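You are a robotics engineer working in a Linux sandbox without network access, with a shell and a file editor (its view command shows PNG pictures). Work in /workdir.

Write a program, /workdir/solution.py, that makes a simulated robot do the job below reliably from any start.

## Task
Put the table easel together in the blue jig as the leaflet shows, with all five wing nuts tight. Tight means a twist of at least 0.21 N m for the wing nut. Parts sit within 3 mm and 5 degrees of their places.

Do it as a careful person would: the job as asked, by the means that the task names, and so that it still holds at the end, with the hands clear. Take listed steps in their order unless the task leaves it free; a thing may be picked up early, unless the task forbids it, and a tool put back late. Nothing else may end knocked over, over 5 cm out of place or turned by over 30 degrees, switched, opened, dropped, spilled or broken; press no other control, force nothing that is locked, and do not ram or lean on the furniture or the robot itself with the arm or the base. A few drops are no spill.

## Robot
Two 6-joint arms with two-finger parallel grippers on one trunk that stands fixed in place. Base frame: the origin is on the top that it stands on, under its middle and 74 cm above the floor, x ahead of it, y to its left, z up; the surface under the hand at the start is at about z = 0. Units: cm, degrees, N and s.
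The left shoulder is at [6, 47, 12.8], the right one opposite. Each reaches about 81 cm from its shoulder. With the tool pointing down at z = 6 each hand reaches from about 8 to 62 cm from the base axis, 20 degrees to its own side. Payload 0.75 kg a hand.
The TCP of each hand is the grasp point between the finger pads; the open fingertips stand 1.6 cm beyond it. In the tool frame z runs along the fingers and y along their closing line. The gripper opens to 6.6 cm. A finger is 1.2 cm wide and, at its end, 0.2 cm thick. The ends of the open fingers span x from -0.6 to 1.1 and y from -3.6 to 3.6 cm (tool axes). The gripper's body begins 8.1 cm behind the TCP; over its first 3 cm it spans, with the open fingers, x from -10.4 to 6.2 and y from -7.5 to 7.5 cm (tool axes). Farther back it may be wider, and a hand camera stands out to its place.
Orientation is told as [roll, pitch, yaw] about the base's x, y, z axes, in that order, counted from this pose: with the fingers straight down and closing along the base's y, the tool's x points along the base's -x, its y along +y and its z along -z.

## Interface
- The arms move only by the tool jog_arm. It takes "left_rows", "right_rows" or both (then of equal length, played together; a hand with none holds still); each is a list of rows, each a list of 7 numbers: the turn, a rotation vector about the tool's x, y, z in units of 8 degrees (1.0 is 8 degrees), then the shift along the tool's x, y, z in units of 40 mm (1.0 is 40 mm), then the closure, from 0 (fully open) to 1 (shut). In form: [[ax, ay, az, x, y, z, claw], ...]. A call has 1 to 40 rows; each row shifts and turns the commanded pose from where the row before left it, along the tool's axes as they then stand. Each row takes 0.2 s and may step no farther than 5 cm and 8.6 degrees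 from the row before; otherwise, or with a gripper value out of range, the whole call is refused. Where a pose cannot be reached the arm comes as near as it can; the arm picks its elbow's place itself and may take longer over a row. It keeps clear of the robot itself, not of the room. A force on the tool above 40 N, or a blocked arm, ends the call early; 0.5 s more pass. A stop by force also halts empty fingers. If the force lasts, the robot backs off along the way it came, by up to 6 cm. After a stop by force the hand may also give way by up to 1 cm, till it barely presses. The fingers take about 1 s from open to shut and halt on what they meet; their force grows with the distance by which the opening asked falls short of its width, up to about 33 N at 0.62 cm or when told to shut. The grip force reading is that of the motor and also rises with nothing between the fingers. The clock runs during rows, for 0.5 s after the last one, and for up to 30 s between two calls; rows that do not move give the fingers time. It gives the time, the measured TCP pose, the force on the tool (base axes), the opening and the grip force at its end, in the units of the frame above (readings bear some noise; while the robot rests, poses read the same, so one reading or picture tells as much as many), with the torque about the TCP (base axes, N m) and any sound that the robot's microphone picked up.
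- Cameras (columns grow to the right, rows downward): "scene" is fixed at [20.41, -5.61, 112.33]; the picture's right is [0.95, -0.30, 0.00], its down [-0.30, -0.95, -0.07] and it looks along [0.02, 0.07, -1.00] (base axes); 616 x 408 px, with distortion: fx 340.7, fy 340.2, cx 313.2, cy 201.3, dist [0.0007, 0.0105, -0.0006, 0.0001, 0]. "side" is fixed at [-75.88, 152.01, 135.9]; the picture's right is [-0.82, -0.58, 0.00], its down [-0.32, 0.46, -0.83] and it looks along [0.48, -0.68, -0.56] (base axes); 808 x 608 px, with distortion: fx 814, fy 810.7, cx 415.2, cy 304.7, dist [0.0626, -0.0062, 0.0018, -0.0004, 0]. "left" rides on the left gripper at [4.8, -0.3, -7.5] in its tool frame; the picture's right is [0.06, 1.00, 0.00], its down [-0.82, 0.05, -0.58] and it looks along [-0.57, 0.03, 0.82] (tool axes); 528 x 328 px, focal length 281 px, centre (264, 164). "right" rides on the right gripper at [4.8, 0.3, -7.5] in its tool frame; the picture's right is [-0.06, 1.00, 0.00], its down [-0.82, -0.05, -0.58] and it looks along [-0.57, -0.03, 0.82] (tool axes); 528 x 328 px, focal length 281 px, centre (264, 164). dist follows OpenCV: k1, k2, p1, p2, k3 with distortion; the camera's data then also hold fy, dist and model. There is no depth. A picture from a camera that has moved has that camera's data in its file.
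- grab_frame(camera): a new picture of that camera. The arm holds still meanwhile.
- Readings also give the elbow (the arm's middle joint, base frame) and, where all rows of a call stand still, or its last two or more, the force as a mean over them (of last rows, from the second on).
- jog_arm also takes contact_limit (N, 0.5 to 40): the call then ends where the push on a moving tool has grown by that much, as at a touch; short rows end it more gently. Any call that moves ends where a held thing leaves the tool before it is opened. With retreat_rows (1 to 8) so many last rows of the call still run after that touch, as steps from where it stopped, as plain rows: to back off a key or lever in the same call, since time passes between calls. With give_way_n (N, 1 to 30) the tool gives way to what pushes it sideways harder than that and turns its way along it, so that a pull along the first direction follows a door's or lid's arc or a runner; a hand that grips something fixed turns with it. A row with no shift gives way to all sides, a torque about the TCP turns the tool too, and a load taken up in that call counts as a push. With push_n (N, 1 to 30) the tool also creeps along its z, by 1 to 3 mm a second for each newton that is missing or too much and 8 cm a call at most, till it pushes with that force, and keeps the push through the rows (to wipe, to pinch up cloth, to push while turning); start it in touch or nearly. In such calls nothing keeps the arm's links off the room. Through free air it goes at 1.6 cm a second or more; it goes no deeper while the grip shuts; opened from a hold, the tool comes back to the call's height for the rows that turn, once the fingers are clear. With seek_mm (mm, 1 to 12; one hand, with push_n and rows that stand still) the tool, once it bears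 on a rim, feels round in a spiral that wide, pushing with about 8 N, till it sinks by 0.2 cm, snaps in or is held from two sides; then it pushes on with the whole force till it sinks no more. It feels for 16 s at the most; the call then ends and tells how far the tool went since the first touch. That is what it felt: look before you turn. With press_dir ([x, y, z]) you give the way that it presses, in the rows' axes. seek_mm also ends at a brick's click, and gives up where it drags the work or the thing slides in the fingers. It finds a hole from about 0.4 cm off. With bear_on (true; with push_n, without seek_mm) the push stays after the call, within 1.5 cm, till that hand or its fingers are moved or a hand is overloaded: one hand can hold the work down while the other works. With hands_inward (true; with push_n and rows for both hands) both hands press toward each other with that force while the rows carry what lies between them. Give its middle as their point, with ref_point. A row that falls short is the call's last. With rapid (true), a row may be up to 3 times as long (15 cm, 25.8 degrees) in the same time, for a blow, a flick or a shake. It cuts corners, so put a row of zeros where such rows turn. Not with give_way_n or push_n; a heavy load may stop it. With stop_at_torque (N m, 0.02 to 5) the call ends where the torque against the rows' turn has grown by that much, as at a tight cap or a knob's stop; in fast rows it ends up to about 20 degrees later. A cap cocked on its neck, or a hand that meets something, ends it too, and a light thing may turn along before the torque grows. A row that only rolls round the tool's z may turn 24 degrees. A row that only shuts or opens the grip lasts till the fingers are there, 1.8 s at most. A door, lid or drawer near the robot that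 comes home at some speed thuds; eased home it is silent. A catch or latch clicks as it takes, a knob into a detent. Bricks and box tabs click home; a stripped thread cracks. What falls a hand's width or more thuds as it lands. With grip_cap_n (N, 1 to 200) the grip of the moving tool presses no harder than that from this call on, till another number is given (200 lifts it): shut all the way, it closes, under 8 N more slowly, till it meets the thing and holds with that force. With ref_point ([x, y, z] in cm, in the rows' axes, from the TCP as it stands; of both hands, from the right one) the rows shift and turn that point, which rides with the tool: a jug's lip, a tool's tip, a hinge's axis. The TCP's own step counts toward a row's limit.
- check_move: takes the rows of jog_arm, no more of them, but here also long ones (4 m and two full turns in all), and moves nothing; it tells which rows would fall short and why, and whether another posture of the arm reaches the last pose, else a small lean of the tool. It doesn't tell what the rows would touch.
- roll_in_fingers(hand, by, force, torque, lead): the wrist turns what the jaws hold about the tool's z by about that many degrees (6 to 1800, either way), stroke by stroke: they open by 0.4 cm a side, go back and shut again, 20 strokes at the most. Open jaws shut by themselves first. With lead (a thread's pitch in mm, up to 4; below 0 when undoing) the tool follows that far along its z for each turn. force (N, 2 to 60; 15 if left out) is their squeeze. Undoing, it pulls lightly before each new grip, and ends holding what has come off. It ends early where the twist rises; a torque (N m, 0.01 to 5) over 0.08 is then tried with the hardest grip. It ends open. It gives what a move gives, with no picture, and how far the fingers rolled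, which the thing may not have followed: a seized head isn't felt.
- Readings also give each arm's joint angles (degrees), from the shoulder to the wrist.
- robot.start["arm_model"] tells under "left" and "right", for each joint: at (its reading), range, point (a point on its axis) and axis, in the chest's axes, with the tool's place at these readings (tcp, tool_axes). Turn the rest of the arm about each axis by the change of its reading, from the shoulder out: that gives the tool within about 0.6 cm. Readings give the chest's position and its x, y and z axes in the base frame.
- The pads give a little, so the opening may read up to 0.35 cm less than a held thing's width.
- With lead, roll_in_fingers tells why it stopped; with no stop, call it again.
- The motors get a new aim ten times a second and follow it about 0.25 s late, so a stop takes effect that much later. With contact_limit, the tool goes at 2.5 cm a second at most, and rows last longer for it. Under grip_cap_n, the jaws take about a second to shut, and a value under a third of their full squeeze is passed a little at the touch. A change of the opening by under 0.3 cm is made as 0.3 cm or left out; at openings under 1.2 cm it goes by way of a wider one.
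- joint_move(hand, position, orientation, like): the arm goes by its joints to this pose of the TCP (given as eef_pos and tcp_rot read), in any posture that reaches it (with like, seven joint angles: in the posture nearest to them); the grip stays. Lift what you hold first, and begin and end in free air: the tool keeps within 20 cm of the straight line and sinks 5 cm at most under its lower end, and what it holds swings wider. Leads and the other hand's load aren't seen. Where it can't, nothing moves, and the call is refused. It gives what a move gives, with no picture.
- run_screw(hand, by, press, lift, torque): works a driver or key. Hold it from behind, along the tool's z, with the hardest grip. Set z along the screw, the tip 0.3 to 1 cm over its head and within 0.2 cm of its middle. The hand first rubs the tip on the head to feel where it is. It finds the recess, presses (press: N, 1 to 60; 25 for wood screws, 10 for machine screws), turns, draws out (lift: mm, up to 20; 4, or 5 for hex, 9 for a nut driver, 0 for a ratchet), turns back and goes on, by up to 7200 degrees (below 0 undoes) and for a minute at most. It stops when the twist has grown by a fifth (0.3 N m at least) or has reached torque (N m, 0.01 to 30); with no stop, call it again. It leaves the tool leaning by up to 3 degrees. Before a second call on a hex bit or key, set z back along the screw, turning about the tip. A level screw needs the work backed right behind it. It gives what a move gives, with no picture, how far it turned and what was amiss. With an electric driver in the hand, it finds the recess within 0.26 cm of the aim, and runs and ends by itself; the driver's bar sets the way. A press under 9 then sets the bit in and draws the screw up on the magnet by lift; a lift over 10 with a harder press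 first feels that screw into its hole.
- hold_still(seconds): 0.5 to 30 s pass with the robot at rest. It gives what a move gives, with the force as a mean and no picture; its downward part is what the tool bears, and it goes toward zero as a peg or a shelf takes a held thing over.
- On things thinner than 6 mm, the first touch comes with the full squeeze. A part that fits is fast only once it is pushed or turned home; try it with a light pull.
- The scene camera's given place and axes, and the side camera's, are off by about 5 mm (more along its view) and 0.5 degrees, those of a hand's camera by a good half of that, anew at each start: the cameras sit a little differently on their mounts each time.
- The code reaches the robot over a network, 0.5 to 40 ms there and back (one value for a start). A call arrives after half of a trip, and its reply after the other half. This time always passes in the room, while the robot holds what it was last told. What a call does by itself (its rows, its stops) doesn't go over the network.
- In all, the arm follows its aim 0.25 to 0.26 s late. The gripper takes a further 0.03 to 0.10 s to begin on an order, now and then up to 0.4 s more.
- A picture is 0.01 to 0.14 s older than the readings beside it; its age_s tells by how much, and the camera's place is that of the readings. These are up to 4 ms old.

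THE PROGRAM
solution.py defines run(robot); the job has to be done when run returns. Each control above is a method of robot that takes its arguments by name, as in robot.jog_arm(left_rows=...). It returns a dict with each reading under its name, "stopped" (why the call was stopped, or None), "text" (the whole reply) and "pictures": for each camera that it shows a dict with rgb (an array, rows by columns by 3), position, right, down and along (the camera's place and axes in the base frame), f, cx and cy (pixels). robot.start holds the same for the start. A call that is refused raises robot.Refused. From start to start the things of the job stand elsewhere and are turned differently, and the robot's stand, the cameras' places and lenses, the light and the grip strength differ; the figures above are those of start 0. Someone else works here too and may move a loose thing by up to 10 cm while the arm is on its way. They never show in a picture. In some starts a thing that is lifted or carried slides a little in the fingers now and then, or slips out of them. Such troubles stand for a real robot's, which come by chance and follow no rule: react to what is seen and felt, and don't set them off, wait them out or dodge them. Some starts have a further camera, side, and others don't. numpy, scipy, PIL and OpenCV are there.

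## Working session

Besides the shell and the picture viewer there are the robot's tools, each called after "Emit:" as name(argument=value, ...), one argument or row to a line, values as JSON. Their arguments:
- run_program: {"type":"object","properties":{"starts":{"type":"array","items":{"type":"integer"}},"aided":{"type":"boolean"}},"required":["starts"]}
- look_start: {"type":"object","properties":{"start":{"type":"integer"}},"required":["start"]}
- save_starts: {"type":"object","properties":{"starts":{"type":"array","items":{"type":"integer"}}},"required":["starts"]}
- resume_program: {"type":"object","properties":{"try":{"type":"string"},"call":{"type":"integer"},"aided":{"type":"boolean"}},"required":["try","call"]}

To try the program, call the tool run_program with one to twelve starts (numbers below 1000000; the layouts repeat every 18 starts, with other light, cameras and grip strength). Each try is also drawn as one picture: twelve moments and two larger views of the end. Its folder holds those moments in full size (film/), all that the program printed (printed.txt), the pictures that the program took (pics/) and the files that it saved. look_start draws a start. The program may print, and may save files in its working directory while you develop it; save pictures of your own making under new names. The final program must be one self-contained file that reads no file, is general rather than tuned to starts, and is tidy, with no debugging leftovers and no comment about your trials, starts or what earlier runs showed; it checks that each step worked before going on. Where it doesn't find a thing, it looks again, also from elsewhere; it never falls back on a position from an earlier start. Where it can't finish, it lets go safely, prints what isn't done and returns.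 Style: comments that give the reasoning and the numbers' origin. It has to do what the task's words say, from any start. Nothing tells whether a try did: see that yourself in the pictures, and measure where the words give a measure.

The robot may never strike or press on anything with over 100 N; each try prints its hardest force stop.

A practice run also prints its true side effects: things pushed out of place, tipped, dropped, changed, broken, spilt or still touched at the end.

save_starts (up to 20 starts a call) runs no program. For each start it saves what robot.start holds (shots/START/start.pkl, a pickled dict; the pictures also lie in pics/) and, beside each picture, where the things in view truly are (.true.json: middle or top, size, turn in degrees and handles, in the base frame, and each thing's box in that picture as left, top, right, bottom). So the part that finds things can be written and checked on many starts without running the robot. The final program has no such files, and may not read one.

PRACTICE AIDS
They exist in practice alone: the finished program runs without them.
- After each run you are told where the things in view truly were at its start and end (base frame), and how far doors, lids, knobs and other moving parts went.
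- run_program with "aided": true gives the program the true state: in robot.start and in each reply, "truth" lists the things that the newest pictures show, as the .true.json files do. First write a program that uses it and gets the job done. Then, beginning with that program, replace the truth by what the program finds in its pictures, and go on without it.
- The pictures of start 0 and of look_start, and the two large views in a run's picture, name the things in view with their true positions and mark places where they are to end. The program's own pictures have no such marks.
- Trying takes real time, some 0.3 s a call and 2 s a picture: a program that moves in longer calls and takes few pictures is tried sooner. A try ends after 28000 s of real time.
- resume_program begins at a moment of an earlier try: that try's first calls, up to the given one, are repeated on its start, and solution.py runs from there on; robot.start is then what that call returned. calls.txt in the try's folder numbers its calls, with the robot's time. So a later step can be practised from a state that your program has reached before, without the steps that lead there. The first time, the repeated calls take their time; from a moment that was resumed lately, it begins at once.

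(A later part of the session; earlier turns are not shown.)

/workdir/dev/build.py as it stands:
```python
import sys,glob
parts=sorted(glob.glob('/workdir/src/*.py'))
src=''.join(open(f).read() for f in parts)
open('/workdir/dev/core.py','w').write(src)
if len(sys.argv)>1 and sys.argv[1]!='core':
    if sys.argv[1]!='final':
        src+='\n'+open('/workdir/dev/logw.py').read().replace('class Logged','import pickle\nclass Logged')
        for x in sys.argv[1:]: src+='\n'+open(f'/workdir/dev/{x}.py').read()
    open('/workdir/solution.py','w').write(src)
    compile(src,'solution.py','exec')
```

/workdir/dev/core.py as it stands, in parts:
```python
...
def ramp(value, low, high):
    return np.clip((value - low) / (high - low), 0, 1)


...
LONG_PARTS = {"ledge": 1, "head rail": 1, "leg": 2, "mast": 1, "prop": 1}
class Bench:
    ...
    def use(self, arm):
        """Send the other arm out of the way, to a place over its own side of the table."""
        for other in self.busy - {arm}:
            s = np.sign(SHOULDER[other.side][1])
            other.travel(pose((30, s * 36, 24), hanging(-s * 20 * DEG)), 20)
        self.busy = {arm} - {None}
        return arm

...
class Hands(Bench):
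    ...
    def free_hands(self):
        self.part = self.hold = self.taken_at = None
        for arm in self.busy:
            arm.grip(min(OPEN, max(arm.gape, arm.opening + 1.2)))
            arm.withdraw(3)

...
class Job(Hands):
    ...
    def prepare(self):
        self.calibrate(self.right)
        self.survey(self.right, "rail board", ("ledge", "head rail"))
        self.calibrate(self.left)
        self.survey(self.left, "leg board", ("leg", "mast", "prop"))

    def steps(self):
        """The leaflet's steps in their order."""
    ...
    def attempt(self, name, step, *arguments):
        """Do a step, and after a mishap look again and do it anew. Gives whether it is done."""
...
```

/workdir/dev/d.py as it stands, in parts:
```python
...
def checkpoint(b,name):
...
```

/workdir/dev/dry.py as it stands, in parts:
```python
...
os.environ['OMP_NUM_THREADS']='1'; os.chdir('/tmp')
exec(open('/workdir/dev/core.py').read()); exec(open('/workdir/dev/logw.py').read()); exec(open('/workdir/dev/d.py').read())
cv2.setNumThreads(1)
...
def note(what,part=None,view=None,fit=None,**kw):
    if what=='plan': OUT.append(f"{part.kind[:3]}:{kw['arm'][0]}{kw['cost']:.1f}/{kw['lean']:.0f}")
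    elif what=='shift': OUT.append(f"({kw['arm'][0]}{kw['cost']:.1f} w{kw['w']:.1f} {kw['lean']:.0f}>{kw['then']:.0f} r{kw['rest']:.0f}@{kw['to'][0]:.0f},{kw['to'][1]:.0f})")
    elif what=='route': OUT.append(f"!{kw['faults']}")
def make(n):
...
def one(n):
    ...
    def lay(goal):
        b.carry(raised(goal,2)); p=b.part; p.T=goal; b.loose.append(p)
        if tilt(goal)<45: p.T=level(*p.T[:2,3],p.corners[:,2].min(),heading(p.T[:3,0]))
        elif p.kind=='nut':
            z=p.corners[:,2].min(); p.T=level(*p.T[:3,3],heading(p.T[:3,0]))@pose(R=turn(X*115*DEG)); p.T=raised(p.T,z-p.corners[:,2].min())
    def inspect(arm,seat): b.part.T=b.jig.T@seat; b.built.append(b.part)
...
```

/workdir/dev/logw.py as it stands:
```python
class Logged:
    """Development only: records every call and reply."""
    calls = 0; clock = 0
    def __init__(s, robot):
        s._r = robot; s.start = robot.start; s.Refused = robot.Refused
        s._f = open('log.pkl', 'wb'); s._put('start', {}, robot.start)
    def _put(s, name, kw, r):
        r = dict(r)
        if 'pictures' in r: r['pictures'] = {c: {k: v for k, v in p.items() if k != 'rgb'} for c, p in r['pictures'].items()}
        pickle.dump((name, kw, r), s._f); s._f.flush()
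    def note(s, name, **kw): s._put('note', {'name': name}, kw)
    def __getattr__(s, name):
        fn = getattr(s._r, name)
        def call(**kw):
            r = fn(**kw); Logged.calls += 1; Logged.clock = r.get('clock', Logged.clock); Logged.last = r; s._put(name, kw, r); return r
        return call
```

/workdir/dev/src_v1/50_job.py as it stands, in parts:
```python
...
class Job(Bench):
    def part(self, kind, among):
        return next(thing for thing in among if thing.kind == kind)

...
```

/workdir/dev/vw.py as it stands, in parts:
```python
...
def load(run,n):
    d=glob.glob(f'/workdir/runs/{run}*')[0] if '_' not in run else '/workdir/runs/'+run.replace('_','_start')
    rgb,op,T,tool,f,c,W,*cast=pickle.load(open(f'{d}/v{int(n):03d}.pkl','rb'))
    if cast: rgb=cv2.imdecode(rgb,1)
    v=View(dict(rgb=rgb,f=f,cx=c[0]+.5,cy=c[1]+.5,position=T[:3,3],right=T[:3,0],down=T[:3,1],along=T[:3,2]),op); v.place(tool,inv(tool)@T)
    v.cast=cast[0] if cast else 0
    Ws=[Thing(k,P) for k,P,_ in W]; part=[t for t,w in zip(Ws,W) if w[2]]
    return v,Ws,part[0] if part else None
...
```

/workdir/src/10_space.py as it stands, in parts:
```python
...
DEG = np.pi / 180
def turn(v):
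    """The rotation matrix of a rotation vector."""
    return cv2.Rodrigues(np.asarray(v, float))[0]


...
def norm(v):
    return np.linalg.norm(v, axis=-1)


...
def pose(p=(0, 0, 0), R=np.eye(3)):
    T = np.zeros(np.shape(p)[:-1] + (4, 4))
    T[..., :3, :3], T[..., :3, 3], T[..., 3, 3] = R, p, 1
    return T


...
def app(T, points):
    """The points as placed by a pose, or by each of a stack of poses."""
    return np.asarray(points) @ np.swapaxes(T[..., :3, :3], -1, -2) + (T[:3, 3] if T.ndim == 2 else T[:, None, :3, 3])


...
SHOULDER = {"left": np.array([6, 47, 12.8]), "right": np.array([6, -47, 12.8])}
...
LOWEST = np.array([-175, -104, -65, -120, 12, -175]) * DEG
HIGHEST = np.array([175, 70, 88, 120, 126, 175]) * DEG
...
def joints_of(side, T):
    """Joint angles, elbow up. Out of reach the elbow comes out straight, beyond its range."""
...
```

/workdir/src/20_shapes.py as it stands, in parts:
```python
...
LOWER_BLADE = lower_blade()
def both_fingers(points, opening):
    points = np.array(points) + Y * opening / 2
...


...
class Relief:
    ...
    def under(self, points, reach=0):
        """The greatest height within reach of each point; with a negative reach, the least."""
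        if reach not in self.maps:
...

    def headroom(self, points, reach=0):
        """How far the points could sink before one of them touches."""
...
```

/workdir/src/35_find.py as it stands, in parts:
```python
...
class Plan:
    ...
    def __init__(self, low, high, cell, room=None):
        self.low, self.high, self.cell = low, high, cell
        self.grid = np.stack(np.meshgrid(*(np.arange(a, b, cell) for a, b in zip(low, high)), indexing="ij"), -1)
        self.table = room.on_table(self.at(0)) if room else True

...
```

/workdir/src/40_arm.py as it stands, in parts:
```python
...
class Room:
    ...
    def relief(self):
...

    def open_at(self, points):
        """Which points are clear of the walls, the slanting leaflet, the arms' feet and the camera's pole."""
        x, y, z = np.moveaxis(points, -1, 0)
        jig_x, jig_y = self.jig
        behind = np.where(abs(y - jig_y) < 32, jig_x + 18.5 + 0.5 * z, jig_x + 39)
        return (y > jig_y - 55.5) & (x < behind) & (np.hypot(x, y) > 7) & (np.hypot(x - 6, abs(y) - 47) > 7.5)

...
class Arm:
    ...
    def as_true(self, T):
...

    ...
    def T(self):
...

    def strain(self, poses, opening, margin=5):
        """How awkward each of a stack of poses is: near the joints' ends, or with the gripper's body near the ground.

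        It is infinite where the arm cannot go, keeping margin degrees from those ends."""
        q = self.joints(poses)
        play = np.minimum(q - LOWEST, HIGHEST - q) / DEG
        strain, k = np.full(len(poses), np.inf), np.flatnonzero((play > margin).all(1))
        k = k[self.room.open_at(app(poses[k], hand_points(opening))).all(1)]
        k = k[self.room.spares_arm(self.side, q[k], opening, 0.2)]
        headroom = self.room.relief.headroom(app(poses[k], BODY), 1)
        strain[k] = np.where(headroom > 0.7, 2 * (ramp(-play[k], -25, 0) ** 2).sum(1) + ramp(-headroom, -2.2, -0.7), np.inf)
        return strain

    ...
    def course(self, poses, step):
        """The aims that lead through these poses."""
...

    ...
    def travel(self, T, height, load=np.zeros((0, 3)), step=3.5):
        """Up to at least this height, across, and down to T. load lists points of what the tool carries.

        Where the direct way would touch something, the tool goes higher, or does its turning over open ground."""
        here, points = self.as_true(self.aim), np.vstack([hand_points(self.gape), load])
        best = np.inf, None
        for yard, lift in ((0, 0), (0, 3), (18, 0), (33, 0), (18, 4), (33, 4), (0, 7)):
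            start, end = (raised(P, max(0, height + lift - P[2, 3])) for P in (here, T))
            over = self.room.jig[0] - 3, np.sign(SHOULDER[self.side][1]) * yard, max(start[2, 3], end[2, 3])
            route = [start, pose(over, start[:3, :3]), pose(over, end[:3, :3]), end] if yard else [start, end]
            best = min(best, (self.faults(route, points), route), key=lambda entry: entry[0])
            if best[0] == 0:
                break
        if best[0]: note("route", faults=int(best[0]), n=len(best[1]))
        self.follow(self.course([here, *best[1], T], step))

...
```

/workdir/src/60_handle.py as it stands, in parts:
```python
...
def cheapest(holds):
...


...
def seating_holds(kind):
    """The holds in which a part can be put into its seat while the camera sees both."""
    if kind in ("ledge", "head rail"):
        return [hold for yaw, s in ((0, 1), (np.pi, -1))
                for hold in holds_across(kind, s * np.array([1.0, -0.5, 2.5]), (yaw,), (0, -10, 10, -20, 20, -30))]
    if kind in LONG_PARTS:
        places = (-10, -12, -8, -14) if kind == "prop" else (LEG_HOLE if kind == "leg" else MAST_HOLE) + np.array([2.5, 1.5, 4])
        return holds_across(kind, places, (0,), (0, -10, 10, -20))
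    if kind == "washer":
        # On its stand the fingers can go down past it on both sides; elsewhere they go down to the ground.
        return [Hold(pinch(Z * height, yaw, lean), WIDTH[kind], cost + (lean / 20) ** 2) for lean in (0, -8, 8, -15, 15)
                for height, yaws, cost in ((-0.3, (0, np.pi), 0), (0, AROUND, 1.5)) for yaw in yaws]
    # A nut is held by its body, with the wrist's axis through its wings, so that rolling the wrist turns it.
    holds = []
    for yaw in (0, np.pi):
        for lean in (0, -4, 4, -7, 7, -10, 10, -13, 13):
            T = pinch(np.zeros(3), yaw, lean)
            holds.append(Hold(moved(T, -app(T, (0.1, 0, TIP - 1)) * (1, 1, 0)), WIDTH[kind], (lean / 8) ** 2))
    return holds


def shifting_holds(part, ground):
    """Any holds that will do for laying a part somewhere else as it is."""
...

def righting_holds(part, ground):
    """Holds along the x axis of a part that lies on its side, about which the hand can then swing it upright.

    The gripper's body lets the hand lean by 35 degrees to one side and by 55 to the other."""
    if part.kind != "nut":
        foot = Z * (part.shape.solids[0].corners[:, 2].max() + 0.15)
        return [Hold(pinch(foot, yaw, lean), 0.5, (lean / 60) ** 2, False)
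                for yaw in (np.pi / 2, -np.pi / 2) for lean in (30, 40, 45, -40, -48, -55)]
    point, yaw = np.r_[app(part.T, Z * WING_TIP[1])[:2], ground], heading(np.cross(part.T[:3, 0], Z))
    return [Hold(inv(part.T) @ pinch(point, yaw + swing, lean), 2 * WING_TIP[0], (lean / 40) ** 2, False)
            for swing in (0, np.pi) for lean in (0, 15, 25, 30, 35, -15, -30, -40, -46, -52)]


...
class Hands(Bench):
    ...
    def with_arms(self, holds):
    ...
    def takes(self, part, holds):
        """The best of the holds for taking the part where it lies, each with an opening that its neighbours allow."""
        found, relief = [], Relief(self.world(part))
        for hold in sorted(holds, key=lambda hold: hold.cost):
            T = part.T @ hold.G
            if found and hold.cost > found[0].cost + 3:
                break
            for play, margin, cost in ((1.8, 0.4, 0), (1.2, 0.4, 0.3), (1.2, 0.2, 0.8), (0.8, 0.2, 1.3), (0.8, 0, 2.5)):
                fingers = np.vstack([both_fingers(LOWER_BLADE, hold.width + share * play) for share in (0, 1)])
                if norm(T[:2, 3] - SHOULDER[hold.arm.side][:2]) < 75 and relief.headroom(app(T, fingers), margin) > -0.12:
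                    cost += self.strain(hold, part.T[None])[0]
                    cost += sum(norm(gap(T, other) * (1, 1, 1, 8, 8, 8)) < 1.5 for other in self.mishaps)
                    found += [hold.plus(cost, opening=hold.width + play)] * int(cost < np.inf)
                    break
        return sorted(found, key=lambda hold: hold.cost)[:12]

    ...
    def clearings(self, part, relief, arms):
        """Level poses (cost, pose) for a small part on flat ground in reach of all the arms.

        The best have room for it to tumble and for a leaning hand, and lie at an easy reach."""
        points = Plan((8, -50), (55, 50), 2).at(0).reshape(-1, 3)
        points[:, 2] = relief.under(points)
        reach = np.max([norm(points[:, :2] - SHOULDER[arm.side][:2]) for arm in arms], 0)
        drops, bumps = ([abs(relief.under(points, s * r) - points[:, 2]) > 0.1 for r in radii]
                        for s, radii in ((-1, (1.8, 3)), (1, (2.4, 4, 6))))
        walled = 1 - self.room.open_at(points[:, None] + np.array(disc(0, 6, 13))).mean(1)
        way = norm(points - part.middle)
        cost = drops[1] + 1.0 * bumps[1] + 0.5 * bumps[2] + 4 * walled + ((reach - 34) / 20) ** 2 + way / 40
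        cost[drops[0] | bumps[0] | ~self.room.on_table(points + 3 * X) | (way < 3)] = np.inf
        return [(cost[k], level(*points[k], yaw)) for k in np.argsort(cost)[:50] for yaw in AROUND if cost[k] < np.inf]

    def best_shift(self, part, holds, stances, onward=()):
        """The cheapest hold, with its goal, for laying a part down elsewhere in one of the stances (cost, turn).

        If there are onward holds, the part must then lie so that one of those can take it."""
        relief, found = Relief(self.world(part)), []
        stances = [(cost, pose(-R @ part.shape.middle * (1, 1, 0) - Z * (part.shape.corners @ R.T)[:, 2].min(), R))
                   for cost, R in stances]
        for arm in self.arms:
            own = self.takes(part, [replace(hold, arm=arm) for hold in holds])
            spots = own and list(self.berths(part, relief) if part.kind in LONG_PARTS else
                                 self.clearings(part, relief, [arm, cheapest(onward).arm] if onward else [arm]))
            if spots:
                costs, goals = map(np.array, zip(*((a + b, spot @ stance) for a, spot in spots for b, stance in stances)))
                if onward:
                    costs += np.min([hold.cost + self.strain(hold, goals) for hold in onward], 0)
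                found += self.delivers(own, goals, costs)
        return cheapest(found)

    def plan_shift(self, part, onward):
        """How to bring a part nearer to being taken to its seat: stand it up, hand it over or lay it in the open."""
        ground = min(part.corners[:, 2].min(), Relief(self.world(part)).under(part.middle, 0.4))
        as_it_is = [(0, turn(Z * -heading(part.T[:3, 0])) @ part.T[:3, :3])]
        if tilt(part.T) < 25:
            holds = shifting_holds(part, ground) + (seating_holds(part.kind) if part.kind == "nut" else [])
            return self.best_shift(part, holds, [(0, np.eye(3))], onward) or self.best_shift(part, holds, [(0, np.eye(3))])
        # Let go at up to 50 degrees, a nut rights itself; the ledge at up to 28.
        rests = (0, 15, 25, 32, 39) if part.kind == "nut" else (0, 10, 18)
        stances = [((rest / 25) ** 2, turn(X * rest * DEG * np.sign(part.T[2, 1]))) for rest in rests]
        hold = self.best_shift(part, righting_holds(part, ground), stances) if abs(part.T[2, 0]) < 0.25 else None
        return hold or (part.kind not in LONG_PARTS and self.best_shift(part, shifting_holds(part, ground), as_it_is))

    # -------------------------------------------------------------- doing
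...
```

```bash
cd /workdir && python - <<'EOF'
p='src/35_find.py'; s=open(p).read()
s=s.replace("np.arange(a, b, cell) for a, b","np.arange(a, b, cell, float) for a, b")
open(p,'w').write(s)
p='src/60_handle.py'; s=open(p).read()
s=s.replace('''            for play, margin, cost in ((1.8, 0.4, 0), (1.2, 0.4, 0.3), (1.2, 0.2, 0.8), (0.8, 0.2, 1.3), (0.8, 0, 2.5)):
                fingers = np.vstack([both_fingers(LOWER_BLADE, hold.width + share * play) for share in (0, 1)])
                if norm(T[:2, 3] - SHOULDER[hold.arm.side][:2]) < 75 and relief.headroom(app(T, fingers), margin) > -0.12:
''','''            if relief.headroom(app(T, both_fingers(LOWER_BLADE, hold.width))) < -0.12:
                continue
            for play, margin, cost in ((1.8, 0.4, 0), (1.2, 0.4, 0.3), (1.2, 0.2, 0.8), (0.8, 0.2, 1.3), (0.8, 0, 2.5)):
                if relief.headroom(app(T, both_fingers(LOWER_BLADE, hold.width + play)), margin) > -0.12:
''')
s=s.replace('''            if relief.headroom(app(T, both_fingers(LOWER_BLADE, hold.width))) < -0.12:
''','''            if norm(T[:2, 3] - SHOULDER[hold.arm.side][:2]) > 75 or relief.headroom(app(T, both_fingers(LOWER_BLADE, hold.width))) < -0.12:
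''')
s=s.replace("WIDTH[kind], (lean / 8) ** 2))","WIDTH[kind], (lean / 8) ** 2 + 3 * (abs(lean) > 10)))")
s=s.replace('''        return hold or (part.kind not in LONG_PARTS and self.best_shift(part, shifting_holds(part, ground), as_it_is))
''','''        if part.kind in LONG_PARTS or (hold and hold.cost < 4):
            return hold
        # Laid in the open first, a nut is easier to stand up.
        holds = shifting_holds(part, ground)
        easy = self.with_arms([replace(hold, cost=0) for hold in righting_holds(part, ground, (30, -46))])
        rough = self.best_shift(part, holds, as_it_is, easy) or self.best_shift(part, holds, as_it_is)
        return hold if hold and not (rough and rough.cost + 3 < hold.cost) else rough
''')
s=s.replace("def righting_holds(part, ground):","def righting_holds(part, ground, leans=(0, 15, 25, 30, 35, -15, -30, -40, -46, -52)):")
s=s.replace("for swing in (0, np.pi) for lean in (0, 15, 25, 30, 35, -15, -30, -40, -46, -52)]","for swing in (0, np.pi) for lean in leans]")
s=s.replace("[arm, cheapest(onward).arm] if onward else [arm]))","[arm, min(onward, key=lambda hold: (hold.cost, hold.arm is not arm)).arm] if onward else [arm]))")
open(p,'w').write(s)
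p='src/40_arm.py'; s=open(p).read()
s=s.replace("k = np.full(len(poses), np.inf), np.flatnonzero((play > margin).all(1))","k = np.full(len(poses), np.inf), np.flatnonzero((play > margin).all(1) & (poses[:, 2, 2] < -np.cos(57 * DEG)))")
open(p,'w').write(s)
EOF
python dev/build.py core && time python dev/dry.py | sed 's/led:r0.0.0 hea:r0.0.0//; s/leg:r0.0.0 leg:l0.0.0//; s/nut:r0.0.0/N/g; s/ w3.2//g' 
```

```text
0  (l1.0 w2.0 0>0 r0@30,-2)  mas:l0.0/0 pro:l0.0/0 was:r0.1/0 (r2.4 30>53 r32@38,-28) N (r3.2 30>54 r39@38,-32) N (r2.3 w3.1 15>15 r115@30,-30) (r2.4 30>53 r32@34,-30) nut:r0.3/4 (r2.4 w1.9 0>0 r64@34,-42) (r2.4 30>53 r32@34,-38) nut:r0.3/4 (r2.5 w1.9 0>0 r74@34,-42) (r0.2 w1.9 0>0 r115@34,-38) (r2.3 30>53 r32@36,-34) (r3.6 w1.4 0>0 r0@26,-6) (l4.9 w1.4 0>0 r0@26,20) nut:l0.0/0 9s
1  (l0.8 w2.0 0>0 r0@30,-2)  mas:l0.0/0 pro:l0.0/0 was:r0.1/0 (r2.5 30>53 r32@38,-28) N (r3.2 30>53 r32@38,-32) N (r2.2 15>15 r115@26,-26) (r2.5 30>53 r32@30,-26) nut:r0.3/4 (r0.3 w1.9 0>0 r115@34,-42) (r0.2 w1.9 0>0 r115@34,-38) (r2.3 30>53 r32@36,-34) nut:r0.3/4 (r2.5 w1.8 0>0 r88@34,-42) (r0.2 w1.9 0>0 r115@34,-38) (r2.3 30>53 r32@36,-34) (r3.6 w1.4 0>0 r0@26,-6) (l4.9 w1.4 0>0 r0@26,20) nut:l0.0/0 11s
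2  (l1.1 w2.0 15>15 r0@36,-7)  mas:l0.3/20 pro:l0.8/20 was:r0.3/0 (r0.3 0>0 r115@40,-32) (r2.3 30>53 r32@36,-32) N (r3.7 46>37 r32@30,-32) N (r0.2 w1.9 0>0 r115@34,-42) (r2.3 30>53 r32@38,-42) nut:r0.1/0 (r2.4 30>53 r32@44,-38) N (r3.4 0>0 r0@38,-46) nut:r2.0/10 6s
3  (l1.1 w2.0 15>15 r0@36,-7)  mas:l0.3/20 pro:l0.8/20 was:r0.0/0 (r2.8 30>53 r32@28,-30) N (r2.5 35>55 r25@44,-36) N (r2.3 30>53 r32@40,-40) nut:r0.1/0 (r0.1 w1.9 0>0 r115@36,-46) (r0.1 w1.9 0>0 r115@38,-42) (r2.3 30>53 r32@38,-38) N (r0.3 w1.9 0>0 r115@40,-40) (r2.3 30>53 r32@40,-36) nut:r2.0/10 6s
4 led:r0.0/0 hea:r0.1/10 (l0.9 w2.0 0>0 r0@36,-2) leg:r0.0/0 leg:l0.2/10 mas:l0.0/0 pro:l0.3/0 !3 was:r0.8/8 (r2.4 w1.9 0>0 r75@28,-26) (r2.3 30>53 r32@32,-26) N (r2.3 30>53 r32@40,-36) N (r2.9 25>51 r39@38,-40) nut:r1.7/10 (r3.4 25>51 r39@38,-40) nut:r0.9/7 (r0.2 w1.8 0>0 r139@38,-42) (r0.1 w1.9 0>0 r115@36,-40) (r2.9 25>51 r39@36,-36) (r2.5 w1.4 0>0 r0@14,-2) nut:l0.4/4 6s
5 led:r0.0/0 hea:r0.1/10 (l0.9 w2.0 0>0 r0@30,-2)  mas:l0.0/0 pro:l0.0/0 was:r0.1/0 (r2.5 30>53 r32@32,-36) N (r1.7 w2.3 15>15 r115@26,-26) (r2.3 30>53 r32@30,-26) N (r2.0 35>55 r25@36,-32) nut:r0.3/4 (r0.3 w1.9 0>0 r115@32,-42) (r0.2 w1.9 0>0 r115@34,-36) (r2.3 30>53 r32@36,-32) nut:r0.3/4 (r0.3 w1.9 0>0 r115@38,-34) (r2.3 30>53 r32@36,-30) (r3.5 w1.4 0>0 r0@26,-6) (l4.9 w1.4 0>0 r0@26,20) nut:l0.0/0 9s
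6  (l0.9 w2.0 0>0 r0@30,-2)  mas:l0.0/0 pro:l0.0/0 was:r0.1/0 (r0.4 w1.9 0>0 r123@38,-28) (r2.9 25>51 r39@34,-28) N (r2.3 30>53 r32@38,-34) N (r0.3 w1.9 0>0 r122@30,-30) (r2.5 30>53 r32@34,-30) nut:r0.3/4 (r2.6 30>53 r32@36,-36) nut:r0.3/4 (r2.8 30>53 r32@34,-40) (r3.7 w1.4 0>0 r0@26,-6) (l4.9 w1.4 0>0 r0@26,20) nut:l0.0/0 7s
7 (r3.5 w0.5 33>45 r0@36,-7)  (l1.1 w2.0 0>0 r0@16,-7)  mas:l0.3/20 pro:l0.8/20 was:r0.0/0 (r0.3 w1.9 0>0 r115@30,-30) (r2.9 30>53 r32@34,-30) N (r2.4 30>53 r32@34,-40) N (r2.3 30>53 r32@38,-42) nut:r0.1/0 (r2.3 30>53 r32@40,-46) N (r2.4 30>53 r32@36,-46) nut:r2.0/10 4s
8  (l0.9 w2.0 0>0 r0@30,-2)  mas:l0.0/0 pro:l0.0/0 was:r0.1/0 (r3.7 40>43 r32@32,-34) N (r2.6 w1.9 0>0 r75@26,-26) (r2.3 30>53 r32@30,-26) N (r3.1 25>51 r39@38,-32) nut:r0.3/4 (r2.4 30>53 r32@34,-42) nut:r0.3/4 (r0.3 w1.9 0>0 r118@34,-42) (r0.2 w1.9 0>0 r115@34,-38) (r2.3 30>53 r32@36,-34) (r3.6 w1.4 0>0 r0@26,-6) (l4.9 w1.4 0>0 r0@26,20) nut:l0.0/0 9s
9  (l1.1 w2.0 15>15 r0@26,-7)  mas:l0.0/0 (l1.1 w1.8 0>0 r0@32,23) !3 pro:l0.1/10 was:r0.0/0 (r2.6 30>53 r32@30,-32) N (r0.3 w1.9 0>0 r115@32,-34) (r3.1 25>51 r39@28,-32) N (r2.0 35>55 r25@34,-34) N (r0.2 w1.9 0>0 r115@34,-38) (r2.3 30>53 r32@34,-34) N (r0.3 w1.9 0>0 r115@34,-38) (r2.3 30>53 r32@34,-34) N 6s
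10  (l1.1 w2.0 15>15 r0@26,-7)  mas:l0.9/10 pro:l0.1/10 was:r0.0/0 (r3.2 25>51 r39@30,-32) N (r2.8 w1.4 0>0 r0@30,-32) N (r2.4 30>53 r32@32,-38) N (r2.4 30>53 r32@34,-38) N (r2.6 30>53 r32@34,-38) N 4s
11  (l0.8 w2.0 0>0 r0@30,-2)  mas:l0.0/0 pro:l0.0/0 was:r0.1/0 (r0.1 w1.9 0>0 r115@36,-30) (r2.3 30>53 r32@34,-26) N (r2.3 30>53 r32@34,-34) N (r2.4 30>53 r32@32,-34) nut:r0.3/4 (r3.3 15>15 r0@8,-12) nut:r0.3/4 (r2.6 35>52 r32@34,-38) (r3.7 w1.4 0>0 r0@26,-6) (l4.9 w1.4 0>0 r0@26,20) nut:l0.0/0 7s
12  (l1.0 w2.0 0>0 r0@30,-2)  mas:l0.0/0 pro:l0.0/0 was:r0.1/0 (r3.8 25>51 r39@38,-30) N (r2.6 30>53 r32@36,-32) N (r2.4 30>53 r32@34,-36) nut:r0.3/4 (r3.0 30>53 r32@26,-28) nut:r0.3/4 (r2.4 30>53 r32@38,-34) (r3.6 w1.4 0>0 r0@26,-6) (l5.0 w1.4 0>0 r0@10,18) nut:l0.0/0 5s
13 led:r0.0/0 hea:r0.1/10 (l1.0 w2.0 0>0 r0@36,-2)  mas:l0.0/0 pro:l0.1/10 was:r0.5/8 (r0.2 w1.9 0>0 r119@30,-30) (r2.3 30>53 r32@34,-30) N (r2.5 35>55 r25@42,-30) N (r2.3 30>53 r32@38,-38) nut:r1.7/10 (r2.4 30>53 r32@34,-38) nut:r0.9/7 (r2.8 30>53 r32@38,-42) (r2.7 w1.4 0>0 r0@14,-2) nut:l0.4/4 5s
14  (l1.1 w2.0 15>15 r0@26,-7)  mas:l0.0/0 pro:l0.1/10 was:r0.0/0 (r0.4 0>0 r0@30,-32) N (r0.6 0>0 r115@8,-26) (r3.2 30>53 r32@30,-32) N (r2.5 w2.6 15>15 r115@34,-38) (r2.3 30>53 r32@34,-34) N (r0.4 w1.9 0>0 r115@34,-38) (r2.3 30>53 r32@34,-34) N (r3.7 25>54 r39@34,-36) N 7s
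15 led:r0.0/0 hea:r0.1/10 (l1.0 w2.0 0>0 r0@36,-2)  mas:l0.0/0 pro:l0.1/10 was:r0.5/8 (r2.3 30>53 r32@32,-26) N (r2.4 w1.9 0>0 r62@28,-26) (r2.3 30>53 r32@32,-26) N (r2.4 30>53 r32@42,-32) nut:r1.7/10 (r0.2 w1.9 0>0 r120@34,-40) (r2.9 25>51 r39@36,-36) nut:r0.9/7 (r2.3 w1.9 0>0 r81@40,-40) (r2.9 25>51 r39@38,-36) (r2.5 w1.4 0>0 r0@14,-2) nut:l0.4/4 6s
16  (l1.0 w2.0 0>0 r0@16,-7)  mas:l0.3/20 pro:l0.8/20 was:r0.0/0 (r1.0 0>0 r0@32,-32) N (r3.0 30>53 r32@44,-36) N (r0.7 w1.9 15>15 r115@32,-34) (r2.3 30>53 r32@36,-34) nut:r0.1/0 (r2.4 30>53 r32@36,-44) N (r0.1 w1.9 0>0 r115@38,-46) (r0.1 w1.9 0>0 r115@38,-42) (r2.3 30>53 r32@38,-38) nut:r2.0/10 7s
17 led:r0.0/0 hea:r0.1/10 (l0.9 w2.0 0>0 r0@36,-2)  mas:l0.0/0 pro:l0.1/10 was:r0.5/8 (r2.5 30>53 r32@42,-32) N N (r2.5 35>55 r25@28,-26) nut:r1.7/10 nut:r0.9/7 (r1.3 w3.1 0>0 r115@36,-40) (r2.9 25>51 r39@36,-36) (r2.5 w1.4 0>0 r0@14,-2) nut:l0.4/4 5s
real	1m1.497s
user	1m59.442s
sys	0m1.166s
```

```bash
cd /workdir && python - <<'EOF'
p='src/40_arm.py'; s=open(p).read()
s=s.replace("& (np.hypot(x, y) > 7) &","& (np.hypot(x, y) > 6.5 - 2.3 * ramp(z, 7, 10)) &")
s=s.replace('''        if best[0]: note("route", faults=int(best[0]), n=len(best[1]))''','''        if best[0]: note("route", faults=int(best[0]), n=len(best[1]), why=why_route(self, best[1], points))''')
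open(p,'w').write(s)
p='src/60_handle.py'; s=open(p).read()
s=s.replace("cost[drops[0] | bumps[0] | ~self","cost[drops[0] | bumps[0] | (relief.under(points, 4) > points[:, 2] + 2.6) | ~self")
open(p,'w').write(s)
open('dev/d.py','a').write('''def why_route(a,route,points):
    aims=np.array(a.course(route,3)); q=joints_of(a.side,aims); sw=app(a.as_true(aims),points); o=~a.room.open_at(sw)
    return f"q{np.flatnonzero(((q<LOWEST)|(q>HIGHEST)).any(0))} wall{sw[o][:1].round()} head{a.room.relief.headroom(sw,1).min():.1f}"
''')
p='dev/dry.py'; s=open(p).read()
s=s.replace("""f"!{kw['faults']}")""","""f"!{kw['faults']}{kw['why']}")""").replace("pose(R=turn(X*115*DEG))","pose(R=turn(X*115*DEG*np.sign(goal[2,1])))")
open(p,'w').write(s)
EOF
python dev/build.py core && time python dev/dry.py 0 4 9 12 | sed 's/led:r0.0.0 hea:r0.0.0//; s/leg:r0.0.0 leg:l0.0.0//; s/nut:r0.0.0/N/g; s/ w3.2//g' 
```

```text
0  (l1.0 w2.0 0>0 r0@30,-2)  mas:l0.0/0 pro:l0.0/0 was:r0.1/0 (r2.4 30>53 r32@38,-28) N (r3.2 30>54 r39@38,-32) N (r2.3 w3.1 15>15 r115@30,-30) (r2.4 30>53 r32@34,-30) nut:r0.3/4 (r2.4 w1.9 0>0 r64@34,-42) (r2.4 30>53 r32@34,-38) nut:r0.3/4 (r2.5 w1.9 0>0 r74@34,-42) (r0.2 w1.9 0>0 r115@34,-38) (r2.3 30>53 r32@36,-34) (r2.8 w1.4 0>0 r0@8,-8) nut:l0.0/0 8s
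4 led:r0.0/0 hea:r0.1/10 (l0.9 w2.0 0>0 r0@36,-2) leg:r0.0/0 leg:l0.2/10 mas:l0.0/0 pro:l0.3/0 !3q[] wall[[63. 26.  9.]] head2.6 was:r0.8/8 (r2.4 w1.9 0>0 r75@28,-26) (r2.3 30>53 r32@32,-26) N (r2.3 30>53 r32@40,-36) N (r2.9 25>51 r39@38,-40) nut:r1.7/10 (r3.4 25>51 r39@38,-40) nut:r0.9/7 (r0.2 w1.8 0>0 r139@38,-42) (r0.1 w1.9 0>0 r115@36,-40) (r2.9 25>51 r39@36,-36) (r2.5 w1.4 0>0 r0@14,-2) nut:l0.4/4 7s
9  (l1.1 w2.0 15>15 r0@26,-7)  mas:l0.0/0 (l1.1 w1.8 0>0 r0@32,23) !3q[] wall[[59. 23.  9.]] head7.7 pro:l0.1/10 was:r0.0/0 (r2.6 30>53 r32@30,-32) N (r0.3 w1.9 0>0 r115@32,-34) (r3.1 25>51 r39@28,-32) N (r2.0 35>55 r25@34,-34) N (r0.2 w1.9 0>0 r115@34,-38) (r2.3 30>53 r32@34,-34) N (r0.3 w1.9 0>0 r115@34,-38) (r2.3 30>53 r32@34,-34) N 7s
12  (l1.0 w2.0 0>0 r0@30,-2)  mas:l0.0/0 pro:l0.0/0 was:r0.1/0 (r3.8 25>51 r39@38,-30) N (r2.6 30>53 r32@36,-32) N (r2.4 30>53 r32@34,-36) nut:r0.3/4 (r3.0 30>53 r32@26,-28) nut:r0.3/4 (r2.4 30>53 r32@38,-34) (r2.9 w1.4 0>0 r0@8,-8) nut:l0.0/0 4s
real	0m14.381s
user	0m25.070s
sys	0m0.587s
```

```bash
cd /workdir && cat > dev/e7.py <<'EOF'
def main(b,robot):
    b.prepare(); checkpoint(b,'0')
    rest(b,0)
def rest(b,first):
    for k,(name,step,*args) in enumerate(b.steps()):
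        if k<first: continue
        if not b.attempt(name,step,*args):
            note('GAVE UP',step=name); b.free_hands()
            if k<7: break
        else: checkpoint(b,str(k+1))
    b.use(None)
EOF
python - <<'EOF'
import json,glob
for n in range(18):
    T={}
    for f in glob.glob(f'/workdir/shots/{n}/pics/000_*.true.json'):
        for t in json.load(open(f))['things']: T[t['name']]=t
    if 'easel leaflet' in T and 'easel jig' in T:
        l,j=T['easel leaflet'],T['easel jig']; print(n,[round(a-b,1) for a,b in zip(l['centre'],j['centre'])],l['size'],l['yaw'],end=' | ')
EOF
python dev/build.py d e7
```

```text
0 [31.0, -9.1, 10.9] [42.0, 19.3, 26.5] -91.0 | 1 [29.5, 2.9, 10.9] [42.0, 19.3, 26.5] -86.0 | 4 [29.1, 0.7, 10.9] [42.0, 19.3, 26.5] -91.0 | 5 [27.7, 3.5, 10.9] [42.0, 19.3, 26.5] -92.0 | 6 [30.8, -4.9, 10.9] [42.0, 19.3, 26.5] -89.0 | 8 [30.4, 0.5, 10.9] [42.0, 19.3, 26.5] -91.0 | 9 [29.6, -0.8, 10.9] [42.0, 19.3, 26.5] -93.0 | 11 [30.0, -4.5, 10.9] [42.0, 19.3, 26.5] -91.0 | 13 [29.2, -1.0, 10.9] [42.0, 19.3, 26.5] -86.0 | 
```

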